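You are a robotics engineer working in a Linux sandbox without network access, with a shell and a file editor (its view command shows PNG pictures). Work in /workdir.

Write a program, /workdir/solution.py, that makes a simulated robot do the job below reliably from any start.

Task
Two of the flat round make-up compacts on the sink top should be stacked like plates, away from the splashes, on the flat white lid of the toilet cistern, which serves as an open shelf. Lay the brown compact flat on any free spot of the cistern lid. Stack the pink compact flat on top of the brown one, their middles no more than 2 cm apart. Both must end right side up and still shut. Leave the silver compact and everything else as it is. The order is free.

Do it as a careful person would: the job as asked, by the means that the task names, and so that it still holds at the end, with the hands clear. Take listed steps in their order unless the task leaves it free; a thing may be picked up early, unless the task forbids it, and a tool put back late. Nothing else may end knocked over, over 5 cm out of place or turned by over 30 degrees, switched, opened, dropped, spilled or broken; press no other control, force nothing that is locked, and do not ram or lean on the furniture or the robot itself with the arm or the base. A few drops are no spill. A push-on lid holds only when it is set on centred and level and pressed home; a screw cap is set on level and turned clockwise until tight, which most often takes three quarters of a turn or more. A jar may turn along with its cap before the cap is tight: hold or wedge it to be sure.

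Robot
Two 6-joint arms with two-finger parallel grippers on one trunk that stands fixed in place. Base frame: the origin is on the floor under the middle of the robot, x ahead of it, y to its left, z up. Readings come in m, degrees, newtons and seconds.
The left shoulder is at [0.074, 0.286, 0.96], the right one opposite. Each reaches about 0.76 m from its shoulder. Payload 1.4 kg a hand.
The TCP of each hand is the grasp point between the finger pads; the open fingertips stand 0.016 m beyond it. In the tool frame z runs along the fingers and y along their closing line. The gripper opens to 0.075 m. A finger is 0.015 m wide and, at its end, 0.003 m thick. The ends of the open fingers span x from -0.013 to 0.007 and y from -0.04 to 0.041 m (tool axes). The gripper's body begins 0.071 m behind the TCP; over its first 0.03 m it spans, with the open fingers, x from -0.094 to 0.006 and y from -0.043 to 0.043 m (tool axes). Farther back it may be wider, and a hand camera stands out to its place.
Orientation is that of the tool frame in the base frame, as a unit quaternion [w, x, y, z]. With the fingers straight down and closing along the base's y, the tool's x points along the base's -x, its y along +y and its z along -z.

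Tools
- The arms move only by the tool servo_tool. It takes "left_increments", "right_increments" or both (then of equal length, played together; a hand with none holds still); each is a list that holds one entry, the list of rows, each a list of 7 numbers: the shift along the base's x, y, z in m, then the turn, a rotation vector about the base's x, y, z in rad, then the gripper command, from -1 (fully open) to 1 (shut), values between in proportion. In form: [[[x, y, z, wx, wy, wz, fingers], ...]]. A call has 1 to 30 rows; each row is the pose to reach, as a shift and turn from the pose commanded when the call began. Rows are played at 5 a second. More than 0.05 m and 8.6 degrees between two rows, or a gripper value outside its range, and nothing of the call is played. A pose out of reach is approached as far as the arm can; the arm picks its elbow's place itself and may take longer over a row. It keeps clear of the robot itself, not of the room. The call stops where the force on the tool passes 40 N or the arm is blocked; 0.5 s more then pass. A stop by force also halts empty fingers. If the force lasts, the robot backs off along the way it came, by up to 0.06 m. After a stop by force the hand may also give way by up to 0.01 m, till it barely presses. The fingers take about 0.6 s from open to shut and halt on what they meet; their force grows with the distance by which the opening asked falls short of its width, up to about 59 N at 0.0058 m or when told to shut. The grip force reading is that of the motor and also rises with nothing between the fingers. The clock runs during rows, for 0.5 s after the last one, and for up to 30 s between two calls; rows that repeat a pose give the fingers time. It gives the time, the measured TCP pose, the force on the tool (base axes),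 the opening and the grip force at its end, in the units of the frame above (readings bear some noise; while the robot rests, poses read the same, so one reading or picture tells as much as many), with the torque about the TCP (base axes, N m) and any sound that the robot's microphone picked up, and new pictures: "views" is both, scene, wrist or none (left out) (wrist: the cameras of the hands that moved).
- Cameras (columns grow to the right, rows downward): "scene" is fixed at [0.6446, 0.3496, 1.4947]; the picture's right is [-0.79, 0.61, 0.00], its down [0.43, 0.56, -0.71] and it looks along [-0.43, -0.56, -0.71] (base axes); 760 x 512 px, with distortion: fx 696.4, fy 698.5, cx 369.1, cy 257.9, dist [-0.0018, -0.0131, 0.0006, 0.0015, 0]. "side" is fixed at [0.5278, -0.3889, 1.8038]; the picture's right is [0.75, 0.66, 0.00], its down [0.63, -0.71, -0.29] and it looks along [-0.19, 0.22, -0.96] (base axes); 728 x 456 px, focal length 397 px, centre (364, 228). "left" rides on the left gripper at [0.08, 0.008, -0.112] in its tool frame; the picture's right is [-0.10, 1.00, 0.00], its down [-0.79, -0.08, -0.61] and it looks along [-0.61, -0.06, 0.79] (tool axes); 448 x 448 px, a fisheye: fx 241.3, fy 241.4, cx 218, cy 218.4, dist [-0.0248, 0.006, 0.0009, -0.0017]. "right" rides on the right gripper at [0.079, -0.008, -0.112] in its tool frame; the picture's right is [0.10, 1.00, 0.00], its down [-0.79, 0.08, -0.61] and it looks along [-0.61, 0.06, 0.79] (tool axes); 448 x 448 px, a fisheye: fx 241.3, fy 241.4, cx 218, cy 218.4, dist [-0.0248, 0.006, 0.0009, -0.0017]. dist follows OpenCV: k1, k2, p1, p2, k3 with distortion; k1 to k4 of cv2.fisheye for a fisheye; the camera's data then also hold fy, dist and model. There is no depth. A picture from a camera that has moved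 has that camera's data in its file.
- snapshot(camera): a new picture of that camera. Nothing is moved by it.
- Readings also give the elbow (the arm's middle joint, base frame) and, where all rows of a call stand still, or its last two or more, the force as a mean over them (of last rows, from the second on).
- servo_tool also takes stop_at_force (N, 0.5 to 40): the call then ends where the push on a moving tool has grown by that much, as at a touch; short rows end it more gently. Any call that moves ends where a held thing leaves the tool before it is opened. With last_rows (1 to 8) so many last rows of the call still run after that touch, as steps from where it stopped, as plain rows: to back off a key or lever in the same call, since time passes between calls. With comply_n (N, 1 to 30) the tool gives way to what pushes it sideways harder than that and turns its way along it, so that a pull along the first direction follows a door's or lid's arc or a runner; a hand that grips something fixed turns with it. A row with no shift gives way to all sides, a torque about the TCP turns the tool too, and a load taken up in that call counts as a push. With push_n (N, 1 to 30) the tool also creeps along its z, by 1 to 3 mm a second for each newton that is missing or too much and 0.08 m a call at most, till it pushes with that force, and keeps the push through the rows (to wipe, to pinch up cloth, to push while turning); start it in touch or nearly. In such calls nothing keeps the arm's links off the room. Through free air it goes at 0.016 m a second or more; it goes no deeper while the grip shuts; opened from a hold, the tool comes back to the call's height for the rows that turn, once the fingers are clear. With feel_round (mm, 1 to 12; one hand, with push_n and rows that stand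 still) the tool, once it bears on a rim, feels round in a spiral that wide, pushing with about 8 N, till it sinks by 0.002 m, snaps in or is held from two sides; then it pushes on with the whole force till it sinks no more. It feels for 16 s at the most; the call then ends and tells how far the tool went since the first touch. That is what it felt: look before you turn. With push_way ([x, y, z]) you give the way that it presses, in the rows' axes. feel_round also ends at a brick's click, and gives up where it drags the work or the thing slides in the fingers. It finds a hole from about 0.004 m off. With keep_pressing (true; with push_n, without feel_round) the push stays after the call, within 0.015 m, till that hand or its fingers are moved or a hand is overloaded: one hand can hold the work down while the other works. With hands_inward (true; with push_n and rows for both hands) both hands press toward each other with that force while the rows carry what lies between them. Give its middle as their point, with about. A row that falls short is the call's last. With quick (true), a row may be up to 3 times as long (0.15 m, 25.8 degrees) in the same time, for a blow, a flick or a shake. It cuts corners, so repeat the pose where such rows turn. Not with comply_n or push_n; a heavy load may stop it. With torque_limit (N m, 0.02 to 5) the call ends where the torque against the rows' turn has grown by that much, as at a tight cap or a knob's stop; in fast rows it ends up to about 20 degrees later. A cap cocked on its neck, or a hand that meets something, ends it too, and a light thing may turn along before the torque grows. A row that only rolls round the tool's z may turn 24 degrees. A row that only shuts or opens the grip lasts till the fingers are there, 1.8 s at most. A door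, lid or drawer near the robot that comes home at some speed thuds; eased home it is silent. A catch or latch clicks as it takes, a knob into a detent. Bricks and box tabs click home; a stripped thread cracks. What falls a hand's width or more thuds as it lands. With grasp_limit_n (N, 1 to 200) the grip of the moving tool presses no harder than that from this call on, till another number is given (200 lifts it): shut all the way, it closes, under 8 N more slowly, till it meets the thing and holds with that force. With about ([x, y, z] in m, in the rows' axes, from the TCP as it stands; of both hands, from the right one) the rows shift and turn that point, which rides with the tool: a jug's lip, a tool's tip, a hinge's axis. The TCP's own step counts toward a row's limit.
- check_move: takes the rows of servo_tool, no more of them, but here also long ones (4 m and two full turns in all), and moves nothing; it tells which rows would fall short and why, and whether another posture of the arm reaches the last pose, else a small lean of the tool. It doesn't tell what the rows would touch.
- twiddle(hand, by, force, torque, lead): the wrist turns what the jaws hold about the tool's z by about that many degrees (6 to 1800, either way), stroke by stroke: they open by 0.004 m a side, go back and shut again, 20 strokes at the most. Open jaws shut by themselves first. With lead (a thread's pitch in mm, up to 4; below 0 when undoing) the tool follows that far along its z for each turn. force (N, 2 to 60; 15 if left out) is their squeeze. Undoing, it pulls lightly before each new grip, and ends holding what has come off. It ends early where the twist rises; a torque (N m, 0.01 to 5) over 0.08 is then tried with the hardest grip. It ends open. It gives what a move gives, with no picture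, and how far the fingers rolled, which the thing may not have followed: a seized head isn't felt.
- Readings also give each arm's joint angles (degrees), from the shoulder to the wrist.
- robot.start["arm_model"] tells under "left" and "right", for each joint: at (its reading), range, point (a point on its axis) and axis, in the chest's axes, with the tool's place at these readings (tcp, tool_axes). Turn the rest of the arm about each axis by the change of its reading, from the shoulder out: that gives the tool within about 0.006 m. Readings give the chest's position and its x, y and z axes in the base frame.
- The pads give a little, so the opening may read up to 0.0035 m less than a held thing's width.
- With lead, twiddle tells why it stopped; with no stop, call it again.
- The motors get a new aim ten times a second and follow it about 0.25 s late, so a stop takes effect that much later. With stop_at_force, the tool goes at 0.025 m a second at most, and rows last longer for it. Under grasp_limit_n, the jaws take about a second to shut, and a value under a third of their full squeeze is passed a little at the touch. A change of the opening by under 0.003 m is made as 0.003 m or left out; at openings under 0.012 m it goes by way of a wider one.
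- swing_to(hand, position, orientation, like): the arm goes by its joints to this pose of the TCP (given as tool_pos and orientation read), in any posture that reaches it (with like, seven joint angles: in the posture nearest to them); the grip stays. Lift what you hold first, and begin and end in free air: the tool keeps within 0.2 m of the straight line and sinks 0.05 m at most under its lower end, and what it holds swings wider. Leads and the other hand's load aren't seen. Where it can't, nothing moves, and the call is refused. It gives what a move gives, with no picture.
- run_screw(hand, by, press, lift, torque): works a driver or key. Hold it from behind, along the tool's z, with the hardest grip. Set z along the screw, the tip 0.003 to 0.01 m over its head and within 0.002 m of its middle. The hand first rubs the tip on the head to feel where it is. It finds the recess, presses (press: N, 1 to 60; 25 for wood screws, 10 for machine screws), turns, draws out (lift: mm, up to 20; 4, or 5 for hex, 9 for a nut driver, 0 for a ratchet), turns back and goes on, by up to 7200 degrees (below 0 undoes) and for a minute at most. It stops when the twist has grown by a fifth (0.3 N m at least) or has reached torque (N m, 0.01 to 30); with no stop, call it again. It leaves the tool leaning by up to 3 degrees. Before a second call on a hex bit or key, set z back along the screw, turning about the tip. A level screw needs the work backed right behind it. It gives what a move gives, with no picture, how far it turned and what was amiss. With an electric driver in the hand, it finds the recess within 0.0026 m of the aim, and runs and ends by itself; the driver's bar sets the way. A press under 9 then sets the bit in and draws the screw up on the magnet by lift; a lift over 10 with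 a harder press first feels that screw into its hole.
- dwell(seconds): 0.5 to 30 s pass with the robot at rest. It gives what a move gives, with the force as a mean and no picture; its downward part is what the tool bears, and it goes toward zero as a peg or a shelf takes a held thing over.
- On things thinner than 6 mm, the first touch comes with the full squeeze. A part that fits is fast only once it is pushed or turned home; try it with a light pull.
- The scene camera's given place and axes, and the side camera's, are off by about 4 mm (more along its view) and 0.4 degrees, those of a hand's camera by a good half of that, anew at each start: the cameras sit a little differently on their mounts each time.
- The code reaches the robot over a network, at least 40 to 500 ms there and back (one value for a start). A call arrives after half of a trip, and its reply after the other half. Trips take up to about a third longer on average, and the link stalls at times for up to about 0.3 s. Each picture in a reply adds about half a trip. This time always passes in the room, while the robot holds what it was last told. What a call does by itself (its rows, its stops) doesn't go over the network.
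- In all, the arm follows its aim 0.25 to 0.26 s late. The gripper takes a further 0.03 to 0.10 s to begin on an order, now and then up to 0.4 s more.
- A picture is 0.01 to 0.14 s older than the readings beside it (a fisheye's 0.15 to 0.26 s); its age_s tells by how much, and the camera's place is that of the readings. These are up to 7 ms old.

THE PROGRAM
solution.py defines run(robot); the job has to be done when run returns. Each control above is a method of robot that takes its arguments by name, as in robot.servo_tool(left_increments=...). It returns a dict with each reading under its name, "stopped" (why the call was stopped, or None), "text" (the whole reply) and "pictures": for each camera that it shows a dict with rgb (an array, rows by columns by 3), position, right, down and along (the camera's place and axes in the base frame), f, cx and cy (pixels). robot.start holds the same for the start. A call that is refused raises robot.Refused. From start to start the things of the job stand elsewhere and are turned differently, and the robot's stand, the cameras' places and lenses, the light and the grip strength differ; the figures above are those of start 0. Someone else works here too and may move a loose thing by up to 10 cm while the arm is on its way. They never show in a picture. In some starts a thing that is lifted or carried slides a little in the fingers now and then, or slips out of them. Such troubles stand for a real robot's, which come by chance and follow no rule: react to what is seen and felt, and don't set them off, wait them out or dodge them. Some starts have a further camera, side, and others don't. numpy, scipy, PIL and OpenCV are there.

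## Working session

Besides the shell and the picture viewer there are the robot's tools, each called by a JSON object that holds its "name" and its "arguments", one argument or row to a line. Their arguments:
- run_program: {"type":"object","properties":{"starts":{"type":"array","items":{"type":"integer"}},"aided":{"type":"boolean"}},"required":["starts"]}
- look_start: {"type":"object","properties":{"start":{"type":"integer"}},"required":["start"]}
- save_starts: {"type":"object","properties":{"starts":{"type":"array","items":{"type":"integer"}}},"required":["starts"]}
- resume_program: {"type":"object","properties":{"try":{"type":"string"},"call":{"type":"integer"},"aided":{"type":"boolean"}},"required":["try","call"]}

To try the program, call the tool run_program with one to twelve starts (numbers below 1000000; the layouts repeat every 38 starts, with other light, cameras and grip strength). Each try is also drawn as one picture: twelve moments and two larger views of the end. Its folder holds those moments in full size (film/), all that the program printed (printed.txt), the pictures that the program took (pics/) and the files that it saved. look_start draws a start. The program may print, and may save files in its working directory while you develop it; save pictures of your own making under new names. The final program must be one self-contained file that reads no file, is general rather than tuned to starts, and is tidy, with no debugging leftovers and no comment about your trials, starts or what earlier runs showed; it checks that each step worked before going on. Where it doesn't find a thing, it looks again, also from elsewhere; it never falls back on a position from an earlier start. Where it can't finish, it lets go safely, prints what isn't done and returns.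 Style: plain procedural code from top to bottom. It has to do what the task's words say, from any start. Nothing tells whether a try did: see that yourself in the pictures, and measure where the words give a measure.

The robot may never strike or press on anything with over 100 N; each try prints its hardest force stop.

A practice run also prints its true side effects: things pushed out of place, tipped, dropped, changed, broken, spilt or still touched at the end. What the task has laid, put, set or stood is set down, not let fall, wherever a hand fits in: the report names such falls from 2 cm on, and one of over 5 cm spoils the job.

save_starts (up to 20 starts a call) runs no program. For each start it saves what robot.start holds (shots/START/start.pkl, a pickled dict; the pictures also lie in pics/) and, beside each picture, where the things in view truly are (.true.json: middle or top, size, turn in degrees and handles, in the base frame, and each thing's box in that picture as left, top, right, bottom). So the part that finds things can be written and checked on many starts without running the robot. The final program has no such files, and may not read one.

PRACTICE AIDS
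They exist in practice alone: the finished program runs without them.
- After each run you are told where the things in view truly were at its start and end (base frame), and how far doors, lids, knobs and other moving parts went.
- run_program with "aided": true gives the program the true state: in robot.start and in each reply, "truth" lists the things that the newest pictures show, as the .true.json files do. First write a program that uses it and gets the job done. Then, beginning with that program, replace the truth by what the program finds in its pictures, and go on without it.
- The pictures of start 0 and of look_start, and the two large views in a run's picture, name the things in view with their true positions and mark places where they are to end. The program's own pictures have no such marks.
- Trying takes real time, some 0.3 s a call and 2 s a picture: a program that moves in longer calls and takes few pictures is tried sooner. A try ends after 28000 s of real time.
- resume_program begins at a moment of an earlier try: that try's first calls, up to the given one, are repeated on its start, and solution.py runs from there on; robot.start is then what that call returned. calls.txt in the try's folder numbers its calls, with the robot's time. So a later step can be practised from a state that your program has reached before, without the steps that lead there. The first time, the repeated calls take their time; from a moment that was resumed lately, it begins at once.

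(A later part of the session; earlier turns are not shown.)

```bash
cd /workdir && cat dev/act.py
```

```text
BOT = None  # DEV
def log(bot, tag, *words):  # DEV
    print(f"{bot['now']['t']:6.1f} {tag}", *[np.round(w, 4) if not isinstance(w, str) else w for w in words], file=bot["log"])  # DEV


def flat_way(yaw):
    return np.array([np.cos(yaw), np.sin(yaw), 0.0])


def hand_axes(yaw, tilt, up=UP):
    """Tool axes with a level closing line and the fingers leaning out from straight down toward the heading yaw."""
    across = unit(np.cross(up, flat_way(yaw)))
    along = np.sin(tilt) * np.cross(across, up) - np.cos(tilt) * up
    return np.stack([np.cross(across, along), across, along], 1)


def heading(axes):
    return np.arctan2(-axes[0, 1], axes[1, 1])


def stretch(hand, tcp, axes):
    """The distance from shoulder to wrist for this pose; a straight arm has 0.516."""
    wrist = tcp + axes @ [-0.0434, 0.0, -0.1666] - SHOULDER[hand]
    out = unit(wrist * [1, 1, 0])
    link = unit(out * (axes[:, 2] @ out) + UP * axes[2, 2])
    return np.linalg.norm(wrist - 0.074 * link - 0.02 * out)


def play(bot, hand, rows, **options):
    rows = [[float(v) for v in row] + [bot["grip"][hand]] for row in rows]
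    bot["now"] = bot["robot"].servo_tool(**{hand + "_increments": [rows]}, **options)
    bot["all"].append(bot["now"])  # DEV
    log(bot, f"  [{len(bot['all']) - 1}] {hand}", pose(bot["now"], hand)[0], "F", bot["now"][hand + "_contact_force"], "w", bot["now"][hand + "_width"], bot["now"][hand + "_finger_force"], str(bot["now"]["stopped"] or ""))  # DEV
    if bot["now"]["stopped"]:
        raise RuntimeError(f"the {hand} arm stopped: {bot['now']['stopped']}")


def move(bot, hand, tcp, axes=None, step=0.03):
    """Goes straight from the measured pose to this one and comes to rest."""
    here, now_axes = pose(bot["now"], hand)
    turn = np.zeros(3) if axes is None else Rotation.from_matrix(axes @ now_axes.T).as_rotvec()
    change = np.concatenate([tcp - here, turn])
    count = int(np.clip(np.ceil(max(np.linalg.norm(tcp - here) / step, np.linalg.norm(turn) / 0.1)), 1, 28))
    play(bot, hand, [change * min(k / count, 1) for k in range(1, count + 3)])


def settle(bot, hand, tcp, axes, tolerance, step):
    """Moves, then takes up what the joints' friction has left over."""
    for _ in range(3):
        move(bot, hand, tcp, axes, step)
        if np.linalg.norm(pose(bot["now"], hand)[0] - tcp) < tolerance:
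            break


def rise(bot, hand, height):
    tcp = pose(bot["now"], hand)[0]
    if tcp[2] < height - 0.01:
        move(bot, hand, np.append(tcp[:2], height), step=0.02)


def rest(bot, hand):
    """Takes the empty hand up and out of the way."""
    rise(bot, hand, TRAVEL_Z)
    move(bot, hand, REST[hand], hand_axes(0.0, 0.0), 0.04)


def set_fingers(bot, hand, grip):
    bot["grip"][hand] = grip
    play(bot, hand, np.zeros((7, 6)), grasp_limit_n=30)


def holds(bot, hand):
    return bot["grip"][hand] == SHUT and bot["now"][hand + "_width"] > 0.055


def picture(bot, hand):
    """A picture from the hand at rest."""
    play(bot, hand, np.zeros((1, 6)), views="wrist")
    return hand_view(bot["now"], hand, bot["mount"][hand])


def cameras(bot):
    """The fixed cameras and the right hand's, from the newest reading."""
    fixed = [cam for name, cam in bot["now"]["pictures"].items() if name not in SHOULDER]
    return fixed + [hand_view(bot["now"], "right", bot["mount"]["right"])]


def search(bot, finder):
    """Gives finder new pictures, from one lookout after another, till it returns something."""
    for place, yaw in LOOKOUTS:
        rise(bot, "right", TRAVEL_Z)
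        move(bot, "right", np.array(place), hand_axes(np.radians(yaw), np.radians(10)), 0.04)
        play(bot, "right", np.zeros((1, 6)), views="both")
        found = finder(cameras(bot))
        if found:
            return found
    return None


def survey(cams, colour):
    """The compact of this colour, anywhere on the sink top or the cistern lid, or None."""
    fits = []
    for cam in cams:
        offsets, firmness = (np.arange(-0.03, 0.04, 0.012), RIDING) if "fingers" in cam else (np.zeros(1), FIXED)
        for low, high, height in (((0.25, -0.2), (0.85, 0.3), COUNTER_Z), ((0.2, -0.65), (0.65, -0.1), CISTERN_Z)):
            fits.append(find_compact(cam, colour, grid(low, high, 0.006, height + offsets), UP, firmness))
    best = max(filter(None, fits), key=lambda fit: fit["quality"], default=None)
    return best if best and best["quality"] > 0.75 else None


def look(cam, colour, near, reaches=(0.03, 0.14)):
    """The compact near where it is expected, as a hand's camera sees it in the frame of that arm's readings, or None."""
    fits = [fit_compact(cam, colour, near["foot"], near["normal"], RIDING, windows) for windows in ((4, 3, 2), (9, 6, 4, 2.5, 2))]
    for reach in reaches:
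        if max(fit["quality"] for fit in fits) > 0.88:
            break
        heights = near["foot"][2] + np.arange(-0.032, 0.033, 0.008) * min(1.0, reach / 0.03)
        places = grid(near["foot"] - reach, near["foot"] + reach, max(0.003, reach / 25), heights)
        fits += [fit_compact(cam, colour, p, near["normal"], RIDING) for p in candidates(cam, colour, places, 3)]
    fit = best_fit(cam, colour, fits)
    if BOT: BOT["looks"].append((len(BOT["all"]) - 1, colour, dict(near), reaches, cam.get("screen") is not None and np.packbits(cam["screen"] > 0), fit and dict(fit)))  # DEV
    if BOT and fit: log(BOT, "look " + colour, fit["foot"], np.degrees(fit["normal"][:2]).round(1), "q", round(fit["quality"], 2), "text", np.degrees(fit["lettering"]), round(fit["plain"], 1), "shade", np.round(fit["shade"], 2), len(fits))  # DEV
    return fit if fit and fit["quality"] > 0.6 else None


def on_cistern(bot, fit):
    across, along = bot["cistern"]["axes"] @ (fit["foot"][:2] - bot["cistern"]["end"])
    return abs(across) < 0.09 and -0.47 < along < -0.02 and abs(fit["foot"][2] - CISTERN_Z) < 0.05


def grip_pose(fit, axes, gap=0.0):
    """Where the TCP stands when the fingertips flank the compact's middle, or are still gap away along their line."""
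    return fit["foot"] + 0.003 * fit["normal"] - axes @ (TIP + [0.0, 0.0, gap])


def plan_grasp(bot, hand, fit):
    """Heading and tilt of a grasp that keeps the fingers off the lid's tab, and how far it lies out of easy reach."""
    first, last = (-70, -30) if on_cistern(bot, fit) else HEADINGS[hand]
    x, y, _ = fit["foot"] - SHOULDER[hand]
    plans = []
    for yaw in np.arange(first, last + 1, 5):
        for tilt in np.arange(44, 55, 2):
            axes = hand_axes(np.radians(yaw), np.radians(tilt), fit["normal"])
            beyond = max(0.0, stretch(hand, grip_pose(fit, axes), axes) - 0.5)
            tab = np.degrees(np.arccos(abs(np.cos(fit["lettering"] - np.radians(yaw)))))
            cost = 0.5 * abs(yaw - np.degrees(np.arctan2(y, x))) + 3 * max(0, 42 - tab) + 3 * tilt + 8000 * beyond
            plans.append((cost, np.radians(yaw), np.radians(tilt), beyond))
    return min(plans)[1:]


def pick(bot, hand, colour, fit):
    """Closes in along the fingers' line, looking at each stage, then grips the compact and lifts it a little."""
    yaw, tilt, _ = plan_grasp(bot, hand, fit)
    rise(bot, hand, TRAVEL_Z)
    axes = hand_axes(yaw, tilt)
    move(bot, hand, np.append(grip_pose(fit, axes, 0.12)[:2], TRAVEL_Z), axes)
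    gaps = [0.12, 0.06, 0.025, 0.0]
    for _ in range(12):
        gap = gaps.pop(0)
        axes = hand_axes(yaw, tilt, fit["normal"])
        settle(bot, hand, grip_pose(fit, axes, gap), axes, 0.002 + gap / 10, 0.01 + gap / 6)
        last, fit = fit, look(picture(bot, hand), colour, fit)
        if fit is None:
            raise RuntimeError(f"the {colour} compact isn't in front of the hand")
        tcp, axes = pose(bot["now"], hand)
        off = tcp - grip_pose(fit, axes, gap)
        log(bot, "off", (1000 * np.array([off @ flat_way(yaw), off @ axes[:, 1], off @ fit["normal"]])).round(1), "tips", np.round([(tcp + axes @ (TIP + [0, s * 0.0375, 0]) - fit["foot"]) @ fit["normal"] * 1000 for s in (-1, 1)], 1))  # DEV
        if np.linalg.norm(fit["foot"] - last["foot"]) > 0.03 + gap / 4:
            rise(bot, hand, fit["foot"][2] + 0.09)
            gaps = [0.12, 0.06, 0.025, 0.0]
        elif gap > 0.1:
            yaw, tilt, beyond = plan_grasp(bot, hand, fit)
            log(bot, "plan", np.degrees([yaw, tilt]), beyond)  # DEV
        elif not gaps:
            break
    bot["source"] = dict(fit, yaw=yaw)
    set_fingers(bot, hand, SHUT)
    if not holds(bot, hand):
        raise RuntimeError(f"the fingers missed the {colour} compact")
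    tcp, axes = pose(bot["now"], hand)
    bot["held"] = {"colour": colour, "foot": (fit["foot"] - tcp) @ axes * [1, 0, 1], "normal": fit["normal"] @ axes}
    move(bot, hand, tcp + 0.035 * UP, step=0.01)
    view_past_held(bot, hand)


def held_at(bot, hand):
    tcp, axes = pose(bot["now"], hand)
    return {"foot": tcp + axes @ bot["held"]["foot"], "normal": axes @ bot["held"]["normal"]}


def view_past_held(bot, hand):
    """Measures how the compact now sits in the fingers, and returns the picture with that compact masked."""
    cam, held = picture(bot, hand), bot["held"]
    if not holds(bot, hand):
        raise RuntimeError(f"the {held['colour']} compact slipped out of the fingers")
    tcp, axes = pose(bot["now"], hand)
    fit = look(cam, held["colour"], held_at(bot, hand), (0.02,))
    if fit:
        held.update(foot=(fit["foot"] - tcp) @ axes, normal=fit["normal"] @ axes)
    log(bot, "held", (held["foot"] * 1000).round(1), np.degrees([np.arctan2(-held["normal"][0], -held["normal"][2]), held["normal"][1]]).round(1))  # DEV
    return dict(cam, screen=cover(cam, [surface(tcp + axes @ held["foot"], axes @ held["normal"])]))


def bring(bot, hand, foot, normal, yaw, tolerance=0.01):
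    """Takes the held compact's underside to foot, square to normal."""
    held = bot["held"]
    axes = hand_axes(yaw, min(np.arctan2(-held["normal"][0], -held["normal"][2]), np.radians(56)), normal)
    settle(bot, hand, foot - axes @ held["foot"], axes, tolerance, 0.02)


def touch_down(bot, hand, depth):
    """Lowers the held compact with a light push till it sinks no more, by depth at the most."""
    top = level = pose(bot["now"], hand)[0][2]
    while top - level < depth:
        play(bot, hand, np.zeros((6, 6)), push_n=3, push_way=[0, 0, -1])
        before, level = level, pose(bot["now"], hand)[0][2]
        if before - level < 0.0015:
            return
    raise RuntimeError("nothing bore the compact where it was to be set down")


def release(bot, hand):
    """Opens the fingers, draws them back and returns where the compact was left."""
    (tcp, axes), left = pose(bot["now"], hand), held_at(bot, hand)
    set_fingers(bot, hand, OPEN)
    move(bot, hand, tcp + 0.07 * UP - 0.03 * flat_way(heading(axes)), step=0.01)
    return left


def lay(bot, hand, foot, yaw, margin):
    """Carries the held compact to a bare place whose height is known within margin, and returns it as it lies there."""
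    source = bot["source"]
    normal = Rotation.from_rotvec(UP * (yaw - source["yaw"])).apply(source["normal"])
    bring(bot, hand, np.append(foot[:2], max(source["foot"][2], foot[2]) + 0.035), normal, yaw, 0.02)
    view_past_held(bot, hand)
    bring(bot, hand, foot + margin * UP, normal, yaw)
    view_past_held(bot, hand)
    touch_down(bot, hand, 2 * margin + 0.01)
    left = release(bot, hand)
    return look(picture(bot, hand), bot["held"]["colour"], left)


def stack(bot, base):
    """Sets the held pink compact on the brown one, and returns both as they then lie."""
    yaw = np.radians(-30)
    bring(bot, "right", np.append(base["foot"][:2], bot["source"]["foot"][2] + 0.035), base["normal"], yaw, 0.02)
    view_past_held(bot, "right")
    gap = 0.05
    for _ in range(8):
        bring(bot, "right", base["foot"] + (THICK + gap) * base["normal"], base["normal"], yaw, 0.002 + gap / 10)
        base = look(view_past_held(bot, "right"), "brown", base)
        if base is None:
            raise RuntimeError("the brown compact doesn't show under the pink one")
        aside, above = seat(held_at(bot, "right"), base)
        log(bot, "seat", aside * 1000, above * 1000)  # DEV
        if aside < 0.006 and above < 0.022:
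            break
        gap = 0.035 if aside > 0.02 else 0.016
    else:
        raise RuntimeError("the pink compact couldn't be centred over the brown one")
    bring(bot, "right", base["foot"] + (THICK + 0.005) * base["normal"], base["normal"], yaw, 0.003)
    touch_down(bot, "right", 0.018)
    log(bot, "down", np.array(seat(held_at(bot, "right"), base)) * 1000)  # DEV
    left = release(bot, "right")
    cam = picture(bot, "right")
    top = look(cam, "pink", left)
    if top:
        seen = look(dict(cam, screen=cover(cam, [surface(top["foot"], top["normal"])])), "brown",
                    dict(top, foot=top["foot"] - THICK * top["normal"]), (0.015,))
        log(bot, "final seat", np.array(seat(top, base)) * 1000, np.array(seat(top, seen or base)) * 1000)  # DEV
    return top, base


def seat(top, base):
    """How far one compact lies aside of the other's middle, and how high over its lid."""
    apart = top["foot"] - base["foot"]
    return np.linalg.norm(np.cross(apart, base["normal"])), apart @ base["normal"] - THICK


def stacked(top, base):
    aside, above = seat(top, base)
    return aside < 0.017 and abs(above) < 0.01 and top["normal"] @ base["normal"] > np.cos(np.radians(6))


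def advance(bot, known):
    """Makes the next move of the job, and notes in known where it leaves the compacts."""
    colour = "pink" if known["brown"] and on_cistern(bot, known["brown"]) else "brown"
    fit, known[colour] = known[colour], None
    if fit is None:
        known[colour] = search(bot, lambda cams: survey(cams, colour))
        if known[colour] is None:
            raise RuntimeError(f"the {colour} compact wasn't found")
        return
    beyond = {hand: plan_grasp(bot, hand, fit)[2] for hand in SHOULDER}
    hand = "right" if beyond["right"] <= beyond["left"] + 0.008 else "left"
    log(bot, "advance " + colour, fit["foot"], hand, str(beyond))  # DEV
    pick(bot, hand, colour, fit)
    if hand == "left":
        known[colour] = lay(bot, hand, bot["source"]["foot"] - [0.12, 0.0, 0.0], bot["source"]["yaw"], 0.012)
        rest(bot, hand)
    elif colour == "brown":
        known[colour] = lay(bot, hand, bot["cistern"]["spot"], np.radians(-30), 0.035)
    else:
        known["pink"], known["brown"] = stack(bot, known["brown"])


def let_go(bot):
    """Puts a compact that is still held back where it was taken, and lifts the hands clear."""
    for hand in SHOULDER:
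        if holds(bot, hand):
            rise(bot, hand, COUNTER_Z + 0.06)
            lay(bot, hand, bot["source"]["foot"], bot["source"]["yaw"], 0.012)
        elif bot["grip"][hand] == SHUT:
            rise(bot, hand, pose(bot["now"], hand)[0][2] + 0.04)
            set_fingers(bot, hand, OPEN)
        rest(bot, hand)


def run(robot):
    bot = {"robot": robot, "now": robot.start, "grip": {"left": OPEN, "right": OPEN},
           "mount": {hand: measure_mount(robot.start, hand)[0] for hand in SHOULDER}}
    global BOT; BOT = bot; bot.update(log=open("log.txt", "w", buffering=1), all=[robot.start], looks=[])  # DEV
    import atexit, pickle  # DEV
    cams = cameras(bot)
    known = {colour: survey(cams, colour) for colour in ("brown", "pink")}
    bot["cistern"] = find_cistern(cams)
    log(bot, "start", str(known), str(bot["cistern"]))  # DEV
    for hand in SHOULDER:
        rest(bot, hand)
    bot["cistern"] = bot["cistern"] or search(bot, find_cistern)
    if bot["cistern"] is None:
        print("Not done: no free spot on the cistern lid was found, so both compacts are where they were.")
        return
    done = False
    for _ in range(8):
        try:
            advance(bot, known)
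        except (RuntimeError, robot.Refused) as trouble:
            print(f"Trying again: {trouble}.")
            log(bot, "TROUBLE " + str(trouble))  # DEV
            let_go(bot)
        done = all(known.values()) and on_cistern(bot, known["brown"]) and stacked(known["pink"], known["brown"])
        if done:
            break
    let_go(bot)
    print("Done." if done else "Not done.")
    pickle.dump(bot["all"], open("log.pkl", "wb")); pickle.dump(bot["looks"], open("looks.pkl", "wb"))  # DEV
```

```bash
cd /workdir && cat dev/vis.py dev/shelf.py; cat dev/build.sh; ls runs
```

```text
import cv2
import numpy as np
from scipy.spatial.transform import Rotation

UP = np.array([0.0, 0.0, 1.0])
RADIUS, THICK, GROOVE = 0.035, 0.0175, 0.0116
PROFILE = [(0.034, 0.0), (0.035, 0.001), (0.035, 0.0155), (0.0333, 0.0175)]
COUNTER_Z, CISTERN_Z, CISTERN_WIDTH = 0.844, 0.745, 0.216
CELL = 0.005
FIXED, RIDING = np.array([0, 0, 2, 2, 2]), np.array([0, 0, 0, 0.2, 0.2])

SHOULDER = {"left": np.array([0.06, 0.3, 0.96]), "right": np.array([0.06, -0.3, 0.96])}
REST = {"left": np.array([0.27, 0.3, 1.04]), "right": np.array([0.31, -0.22, 1.04])}
HEADINGS = {"left": (-40, 15), "right": (-25, 40)}
LOOKOUTS = [((0.42, -0.1, 1.03), 20), ((0.36, -0.22, 1.04), 0), ((0.46, -0.03, 1.0), -15), ((0.33, -0.33, 1.06), 25)]
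TRAVEL_Z = 0.96
TIP = np.array([0.006, 0.0, 0.0168])
OPEN, SHUT = -1.0, 1.0


def unit(v):
    return v / np.linalg.norm(v, axis=-1, keepdims=True)


def compass(count):
    turn = np.linspace(0, 2 * np.pi, count, endpoint=False)
    return np.stack([np.cos(turn), np.sin(turn)], 1)


def plan_axes(yaw):
    return np.array([[np.cos(yaw), np.sin(yaw)], [-np.sin(yaw), np.cos(yaw)]])


def project(cam, points):
    """Pixels (..., 2) of base-frame points (..., 3)."""
    d = np.asarray(points, float) - cam["position"]
    x, y, z = d @ cam["right"], d @ cam["down"], d @ cam["along"]
    k = cam.get("dist", np.zeros(5))
    if cam.get("model") == "fisheye":
        r = np.hypot(x, y) + 1e-9
        t = np.arctan2(r, z)
        t2 = t * t
        gain = t * (1 + t2 * (k[0] + t2 * (k[1] + t2 * (k[2] + t2 * k[3])))) / r
        u, v = x * gain, y * gain
    else:
        a, b = np.clip(x / np.maximum(z, 1e-3), -1.5, 1.5), np.clip(y / np.maximum(z, 1e-3), -1.5, 1.5)
        r2 = a * a + b * b
        gain = 1 + r2 * (k[0] + r2 * (k[1] + r2 * k[4]))
        u = a * gain + 2 * k[2] * a * b + k[3] * (r2 + 2 * a * a)
        v = b * gain + k[2] * (r2 + 2 * b * b) + 2 * k[3] * a * b
    return np.stack([cam["f"] * u + cam["cx"], cam.get("fy", cam["f"]) * v + cam["cy"]], -1)


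def sample(image, pixels):
    """Values of a float picture at pixels (..., 2); 0 outside it."""
    flat = pixels.reshape(-1, 2).astype(np.float32)
    grid = np.resize(flat, (-(-len(flat) // 256), 256, 2))
    values = cv2.remap(image, grid, None, cv2.INTER_LINEAR)
    return values.reshape(-1, *image.shape[2:])[:len(flat)].reshape(pixels.shape[:-1] + image.shape[2:])


def shades(rgb):
    """Redness, yellowness and brightness, as logarithms, so that light and colour cast only shift them."""
    r, g, b = np.moveaxis(np.log(np.maximum(rgb, 0) + 8.0), -1, 0)
    return r - g, g - b, (r + g) / 2


def tint(rgb, colour, own=4.3):
    """A value that is higher on a compact of this colour, and of the brightness own, than on what surrounds it."""
    red, yellow, bright = shades(rgb)
    if colour == "pink":
        return 0.8 * red - 0.6 * yellow + 0.4 * np.clip(bright - min(own - 0.15, 4.7), -0.5, 0)
    return red + 0.3 * yellow - 0.25 * np.clip(bright - own, -0.2, 1.0)


def has_colour(rgb, colour):
    red, yellow, bright = shades(rgb)
    if colour == "pink":
        return (red - yellow > 0.14) & (red > 0.1) & (yellow < 0.17) & (bright > 4.0)
    return (red > 0.1) & (yellow > 0.0) & (red + yellow > np.clip(0.5 * bright - 1.9, 0.2, 0.4)) & (bright < 5.1)


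def candidates(cam, colour, places, count):
    """Those of the places (n, 3) where a compact of this colour would stand out best from its ground."""
    picture = cv2.GaussianBlur(cam["rgb"].astype(np.float32), (0, 0), 1.2)
    tints = tint(picture, colour).astype(np.float32)
    coloured = has_colour(picture, colour).astype(np.float32)
    share = sample(cv2.blur(coloured, (9, 9)), project(cam, places + UP * THICK * 0.7))
    places = places[share > 0.2]
    if not len(places):
        return []
    out = compass(20) @ level_axes(UP)
    behind = (places - cam["position"]) @ out.T > 0
    rim = places[:, None] + behind[..., None] * UP * THICK
    inner, outer = project(cam, rim + out * (RADIUS - 0.007)), project(cam, rim + out * (RADIUS + 0.007))
    seen = ~hidden(cam, rim + out * RADIUS)
    count_seen = np.maximum(seen.sum(1), 15)
    step = np.clip(sample(tints, inner) - sample(tints, outer), -0.1, 0.2)
    score = (step * seen).sum(1) * (sample(coloured, inner) * seen).sum(1) / count_seen ** 2
    best = []
    while len(best) < count and score.max() > 0.03:
        best.append(places[score.argmax()])
        score[np.linalg.norm((places - best[-1])[:, :2], axis=1) < 0.03] = 0
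    return best


def level_axes(normal):
    """Two axes in the plane with this normal, close to the base's x and y."""
    second = unit(np.cross(normal, [1.0, 0.0, 0.0]))
    return np.stack([np.cross(second, normal), second])


def surface(foot, normal):
    """Points on the rims of a compact whose underside has its middle at foot."""
    ring = compass(120) @ level_axes(normal)
    return np.concatenate([foot + r * ring + h * normal for r, h in PROFILE])


def outline(cam, foot, normal, ways):
    """For each direction in the picture, the compact's outermost pixel and the point that it shows."""
    points = surface(foot, normal)
    pixels = project(cam, points)
    outermost = (pixels @ ways.T).argmax(0)
    return pixels[outermost], points[outermost]


def cover(cam, point_sets):
    """A mask of the pixels that these convex bodies take up."""
    mask = np.zeros(cam["rgb"].shape[:2], np.float32)
    for points in point_sets:
        cv2.fillConvexPoly(mask, cv2.convexHull(np.round(project(cam, points)).astype(np.int32)), 1.0)
    return cv2.dilate(mask, np.ones((7, 7)))


def hidden(cam, points):
    """Which of the points lie behind the camera's own fingers or behind another compact."""
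    pixels = project(cam, points)
    rows, columns = cam["rgb"].shape[:2]
    unseen = ((pixels < 2) | (pixels > [columns - 3, rows - 3])).any(-1)
    if "fingers" in cam:
        aside = np.abs((points - cam["tcp"]) @ cam["closing"]) > cam["width"] / 2 + 0.001
        unseen |= aside & (sample(cam["fingers"], pixels) > 0)
    if "screen" in cam:
        unseen |= sample(cam["screen"], pixels) > 0
    return unseen


def robust_step(guess, misses, slopes, weight, firmness, scale):
    """Solves misses + slopes @ step = 0, paying little heed to misses beyond scale; firmness pulls the result to 0."""
    step = np.zeros(len(guess))
    for _ in range(8):
        w = weight / (1 + ((misses + slopes @ step) / scale) ** 2) ** 1.5
        step = -np.linalg.solve(slopes.T @ (slopes * w[:, None]) + np.diag(firmness ** 2 + 1e-4),
                                slopes.T @ (w * misses) + firmness ** 2 * guess)
    return guess + step


def peaks(strength, steps):
    """Where along each search line its strength is highest: the index, and the place to a fraction of a step."""
    peak = strength.argmax(1)
    near = (np.abs(np.arange(strength.shape[1]) - peak[:, None]) <= 2) * strength ** 2 + 1e-12
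    return (np.arange(len(peak)), peak), (near * steps).sum(1) / near.sum(1)


def search_lines(picture, pixels, ways, window):
    """The colours along short lines through the pixels, the steps that they stand for, and a bias to the middle."""
    steps = np.arange(-window - 2, window + 2.1, 0.5)
    lines, across = pixels[:, None] + steps[:, None] * ways[:, None], ways[:, None, ::-1] * [1, -1]
    colours = np.mean([sample(picture, lines + s * across) for s in (-2, -1, 0, 1, 2)], 0)
    return colours, steps[4:-4], np.exp(-0.5 * (steps[4:-4] / window) ** 2)


def find_rim(picture, colour, pixels, ways, window):
    """How far out along ways the compact's colour ends, and how plainly."""
    colours, steps, bias = search_lines(picture, pixels, ways, window)
    tints = tint(colours, colour, np.median(shades(colours[:, 0])[2]))
    fall = np.maximum(tints[:, :-8] - tints[:, 8:], 0)
    slope = np.linalg.norm(colours[:, 3:-5] - colours[:, 5:-3], axis=-1) / (colours[:, 4:-4].mean(-1) + 30)
    peak, shift = peaks(fall * np.sqrt(slope) * bias, steps)
    return shift, np.clip(fall[peak] / 0.08, 0, 1)


def find_groove(picture, pixels, ways, window):
    """How far along ways the dark line between lid and base lies, and how plainly."""
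    colours, steps, bias = search_lines(picture, pixels, ways, window)
    bright = shades(colours)[2]
    depth = np.maximum(np.minimum(bright[:, :-8], bright[:, 8:]) - bright[:, 4:-4], 0)
    peak, shift = peaks(depth * bias, steps)
    return shift, np.clip(depth[peak] / 0.06 - 0.2, 0, 1)


def fit_compact(cam, colour, foot, normal, firmness, windows=(12, 10, 7, 4, 2.5, 2)):
    """Fits the compact's outline and groove to the picture; firmness says how far its axis and height are known."""
    picture = cv2.GaussianBlur(cam["rgb"].astype(np.float32), (0, 0), 0.7)
    fine, leans = compass(360), level_axes(normal)
    toward = unit(leans @ (cam["position"] - foot))
    front = compass(48)[np.argsort(compass(48) @ toward)[-18:]]
    side_on = "fingers" in cam and unit(cam["position"] - foot) @ normal < 0.56
    guess = np.zeros(5)

    def posed(g):
        return foot + g[:3] * 0.001, unit(normal + np.radians(g[3:]) @ leans)

    def groove(g, turn=0.0):
        middle, axis = posed(g)
        return middle + GROOVE * axis + RADIUS * front @ plan_axes(turn) @ level_axes(axis)

    for window in windows:
        rim, points = outline(cam, *posed(guess), fine)
        length = np.cumsum(np.minimum(np.linalg.norm(rim - np.roll(rim, 1, 0), axis=1), 4) + 0.05)
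        chosen = np.searchsorted(length, np.linspace(0, length[-1], 64, endpoint=False))
        window = max(2.0, window * min(1.0, length[-1] / 250))
        line = project(cam, groove(guess))
        ways, crossings = fine[chosen], unit(project(cam, groove(guess, 0.01)) - line)[:, ::-1] * [1, -1]
        shifts, weight = np.concatenate([find_rim(picture, colour, rim[chosen], ways, window),
                                         find_groove(picture, line, crossings, window)], 1)
        seen = np.concatenate([~hidden(cam, points[chosen]), 2.0 * side_on * ~hidden(cam, groove(guess))])

        def places(g):
            return np.concatenate([(outline(cam, *posed(g), ways)[0] * ways).sum(1),
                                   (project(cam, groove(g)) * crossings).sum(1)])

        found = places(guess) + shifts
        slopes = np.stack([places(guess + 0.2 * e) - places(guess - 0.2 * e) for e in np.eye(5)], 1) / 0.4
        guess = robust_step(guess, -shifts, slopes, weight * seen, firmness * max(1, window / 3), window / 2)
    quality = np.sum(weight * seen * (np.abs(places(guess) - found) < 1.0)) / max(seen.sum(), 44)
    return {"foot": posed(guess)[0], "normal": posed(guess)[1], "quality": quality}


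def read_lid(cam, fit):
    """The lid's colour, the heading of its lettering and how plainly that shows. The tab sits square to it."""
    steps = np.arange(-0.028, 0.0281, 0.001)
    flat = np.stack(np.meshgrid(steps, steps, indexing="ij"), -1).reshape(-1, 2)
    flat = flat[np.linalg.norm(flat, axis=1) <= 0.028]
    points = fit["foot"] + THICK * fit["normal"] + flat @ level_axes(fit["normal"])
    seen = ~hidden(cam, points)
    if seen.mean() < 0.3:
        return None, 0.0, 0.0
    flat, colours = flat[seen], sample(cam["rgb"].astype(np.float32), project(cam, points[seen]))
    bright = shades(colours)[2]
    x, y = flat.T / 0.028
    terms = np.stack([x * 0 + 1, x, y, x * x, x * y, y * y], 1)
    marks = robust_step(np.zeros(6), np.median(bright) - bright, terms, np.ones(len(x)), np.ones(6), 0.06)
    marks = np.abs(bright - np.median(bright) - terms @ marks)
    headings = np.radians(np.arange(0, 180, 3))
    along, across = flat @ [np.cos(headings), np.sin(headings)], flat @ [-np.sin(headings), np.cos(headings)]
    band = np.exp(-0.5 * (across / 0.003) ** 2) * (np.abs(along) < 0.018) * (np.abs(along) > 0.004)
    ink = marks @ band / (band.sum(0) + 1e-6)
    return np.median(colours, 0), headings[ink.argmax()], ink.max() / (np.median(ink) + 0.005)


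def best_fit(cam, colour, fits):
    """The best of the fits whose lid has the right colour, with the heading of its lettering; or None."""
    for fit in sorted(fits, key=lambda fit: -fit["quality"]):
        rgb, fit["lettering"], fit["plain"] = read_lid(cam, fit)
        fit["shade"] = np.zeros(3) if rgb is None else np.array(shades(rgb))
        if rgb is not None and colour == "brown" and fit["shade"][0] - fit["shade"][1] > 0.15 and fit["shade"][2] > 4.8:
            continue
        return fit
    return None


def find_compact(cam, colour, places, normal, firmness):
    return best_fit(cam, colour, [fit_compact(cam, colour, p, normal, firmness) for p in candidates(cam, colour, places, 3)])


def grid(low, high, step, heights):
    axes = np.arange(low[0], high[0], step), np.arange(low[1], high[1], step), heights
    return np.stack(np.meshgrid(*axes, indexing="ij"), -1).reshape(-1, 3)


FINGER_FACE = [(0.006, 0.0168), (-0.007, 0.0168), (-0.0155, 0.007), (-0.026, -0.009), (-0.05, -0.045), (0.006, -0.06)]
FINGER_BACK = [(0.0168, 0.0028), (0.014, 0.0033), (0.0, 0.0058), (-0.01, 0.008), (-0.02, 0.0121), (-0.04, 0.0207),
               (-0.06, 0.026)]


def finger_edges(side, width):
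    """The inner and the outer edge of a finger, as its camera sees them, in tool axes."""
    inner = np.array([(x, side * (width / 2 + 0.0005), z) for x, z in FINGER_FACE])
    outer = np.array([(0.006, side * (width / 2 + thick), z) for z, thick in FINGER_BACK])
    return inner, outer


def pose(reading, hand):
    w, x, y, z = reading[hand + "_orientation"]
    return np.array(reading[hand + "_tool_pos"], float), Rotation.from_quat([x, y, z, w]).as_matrix()


def hand_view(reading, hand, mount):
    """The hand's picture, with the camera's place corrected by mount and with a mask of the fingers."""
    tcp, axes = pose(reading, hand)
    width = reading[hand + "_width"]
    cam = dict(reading["pictures"][hand], tcp=tcp, closing=axes[:, 1], width=width)
    cam["position"] = cam["position"] + axes @ mount
    cam["fingers"] = cover(cam, [tcp + np.concatenate(finger_edges(side, width)) @ axes.T for side in (-1, 1)])
    return cam


def measure_mount(reading, hand):
    """How far the hand's camera sits off its given place (tool axes), from where the open fingers show."""
    tcp, axes = pose(reading, hand)
    cam = reading["pictures"][hand]
    grey = cv2.GaussianBlur(cam["rgb"].astype(np.float32).mean(2), (0, 0), 0.8)
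    starts, ends, turns = [], [], []
    for side in (-1, 1):
        inner, outer = finger_edges(side, reading[hand + "_width"])
        for edge, turn in ((inner[:4], -side), (outer[:6], side)):
            starts += list(edge[:-1])
            ends += list(edge[1:])
            turns += [turn] * (len(edge) - 1)
    starts, ends = tcp + np.array(starts) @ axes.T, tcp + np.array(ends) @ axes.T
    points = np.concatenate([starts + share * (ends - starts) for share in (0.2, 0.4, 0.6, 0.8)])
    ways = unit(project(cam, ends) - project(cam, starts))[:, ::-1] * [1, -1] * np.array(turns)[:, None]
    ways = np.tile(ways, (4, 1))
    guess = np.zeros(3)

    def shown(g):
        return project(cam, points - axes @ g * 0.001)

    for window in (10, 6, 3, 2):
        steps = np.arange(-window - 1, window + 1.1, 0.25)
        lines = sample(grey, shown(guess)[:, None] + steps[:, None] * ways[:, None])
        rise = np.maximum(lines[:, 8:] - lines[:, :-8], 0) * (lines[:, :-8] < 150)
        near = (np.abs(np.arange(rise.shape[1]) - rise.argmax(1)[:, None]) <= 3) * rise ** 2 + 1e-9
        misses = -(near * steps[4:-4]).sum(1) / near.sum(1)
        weight = np.clip((rise.max(1) - 4) / 12, 0, 1)
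        slopes = np.stack([((shown(guess + e) - shown(guess)) * ways).sum(1) for e in np.eye(3)], 1)
        guess = robust_step(guess, misses, slopes, weight, np.full(3, 0.25), window / 3)
    return guess * 0.001, np.mean(weight * (np.abs(misses) < 1.0))


def top_view(cam, height):
    """The picture laid flat on a level plane, as logarithms; a fourth layer tells where the fingers don't hide it."""
    pixels = project(cam, grid((0.0, -1.0), (1.0, 0.2), CELL, [height])).reshape(round(1.0 / CELL), -1, 2)
    picture = cv2.GaussianBlur(cam["rgb"].astype(np.float32), (0, 0), 1.0)
    logs = cv2.GaussianBlur(np.log(sample(picture, pixels) + 8.0), (0, 0), 0.6)
    shown = 1 - sample(cam["fingers"], pixels) if "fingers" in cam else np.ones(logs.shape[:2], np.float32)
    return np.dstack([logs, cv2.erode(shown, np.ones((3, 3)))])


def at(view, places):
    """Values of a top view at places (..., 2)."""
    return sample(view, (places - [0.0, -1.0])[..., ::-1] / CELL)


def evenness(view, patches):
    """For each patch of places (n, m, 2), the share that shows one colour, and that colour."""
    inside = at(view, patches)
    shown = inside[..., 3]
    colour = (inside[..., :3] * shown[..., None]).sum(1, keepdims=True) / (shown.sum(1)[:, None, None] + 1e-6)
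    even = np.clip(2 - np.abs(inside[..., :3] - colour).max(2) / 0.12, 0, 1) * (colour.min(2) > 4.3)
    return (even * shown).sum(1) / np.maximum(shown.sum(1), 0.67 * shown.shape[1]), colour


def cistern_scores(view, ends, yaw):
    """For each place (n, 2), how well the cistern lid would fit the top view with the middle of its left end there."""
    turn, half = plan_axes(yaw), CISTERN_WIDTH / 2
    even, colour = evenness(view, ends[:, None] + grid((-0.06, -0.25), (0.09, -0.02), 0.028, [0])[:, :2] @ turn)
    score = even ** 3
    for first, last, out, gap, floor in (((half, -0.05), (half, -0.28), (1, 0), 0.008, 0.1),
                                         ((-0.07, 0.0), (0.07, 0.0), (0, 1), 0.008, 0.1),
                                         ((-half, -0.04), (-half, -0.2), (-1, 0), 0.016, 0.5)):
        line = np.linspace(first, last, 12)
        deep, inner, outer = (at(view, ends[:, None] + (line + s * np.array(out)) @ turn) for s in (-0.025, -gap, gap))
        step = (inner - outer)[..., :3]
        edge = np.clip(np.maximum(step.mean(2), 0.4 * np.abs(step).max(2)) / 0.2, 0, 1)
        edge *= np.clip(2 - np.abs(deep[..., :3] - colour).max(2) / 0.2, 0, 1)
        shown = deep[..., 3] * outer[..., 3]
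        score *= floor + (1 - floor) * (edge * shown).sum(1) / np.maximum(shown.sum(1), 7)
    return score


def find_cistern(cams):
    """The cistern lid (the middle of its left end, its axes and a free spot on it), or None."""
    ends, yaws = grid((0.2, -0.4), (0.7, 0.1), 0.01, [0])[:, :2], np.radians(np.arange(-16, 17, 4))
    views, total = [top_view(cam, CISTERN_Z - 0.01) for cam in cams], 0
    for cam, view in zip(cams, views):
        scores = np.stack([cistern_scores(view, ends, yaw).reshape(50, 50) for yaw in yaws], -1).astype(np.float32)
        total = total + ((scores + 2 * cv2.dilate(scores, np.ones((5, 5)))) / 3 if "fingers" in cam else scores)
    cell, k = np.unravel_index(total.argmax(), (len(ends), len(yaws)))
    end, turn = ends[cell], plan_axes(yaws[k])
    spots = end + np.array([(0.0, -depth) for depth in (0.115, 0.15, 0.185, 0.22)]) @ turn
    disc = np.concatenate([radius * compass(16) for radius in (0.015, 0.035, 0.055)])
    free = np.max([evenness(view, spots[:, None] + disc)[0] for view in views], 0) > 0.93
    if total.max() < 0.45 or not free.any():
        return None
    return {"end": end, "axes": turn, "spot": np.append(spots[free.argmax()], CISTERN_Z)}
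#!/bin/bash
cd /workdir
cat dev/vis.py dev/shelf.py dev/act.py > solution.py
if [ "$1" = final ]; then python3 - <<'P'
import re
s=''.join(l for l in open('solution.py') if '# DEV' not in l)
s=re.sub(r'\n{4,}','\n\n\n',s)
open('solution.py','w').write(s)
P
fi
python3 -m pyflakes solution.py 2>/dev/null || python3 -m py_compile solution.py
003_start0
004_start2
004_start4
006_start2
006_start4
007_start0
007_start2
007_start4
008_start1
008_start10
008_start3
008_start5
008_start6
008_start7
008_start8
008_start9
```

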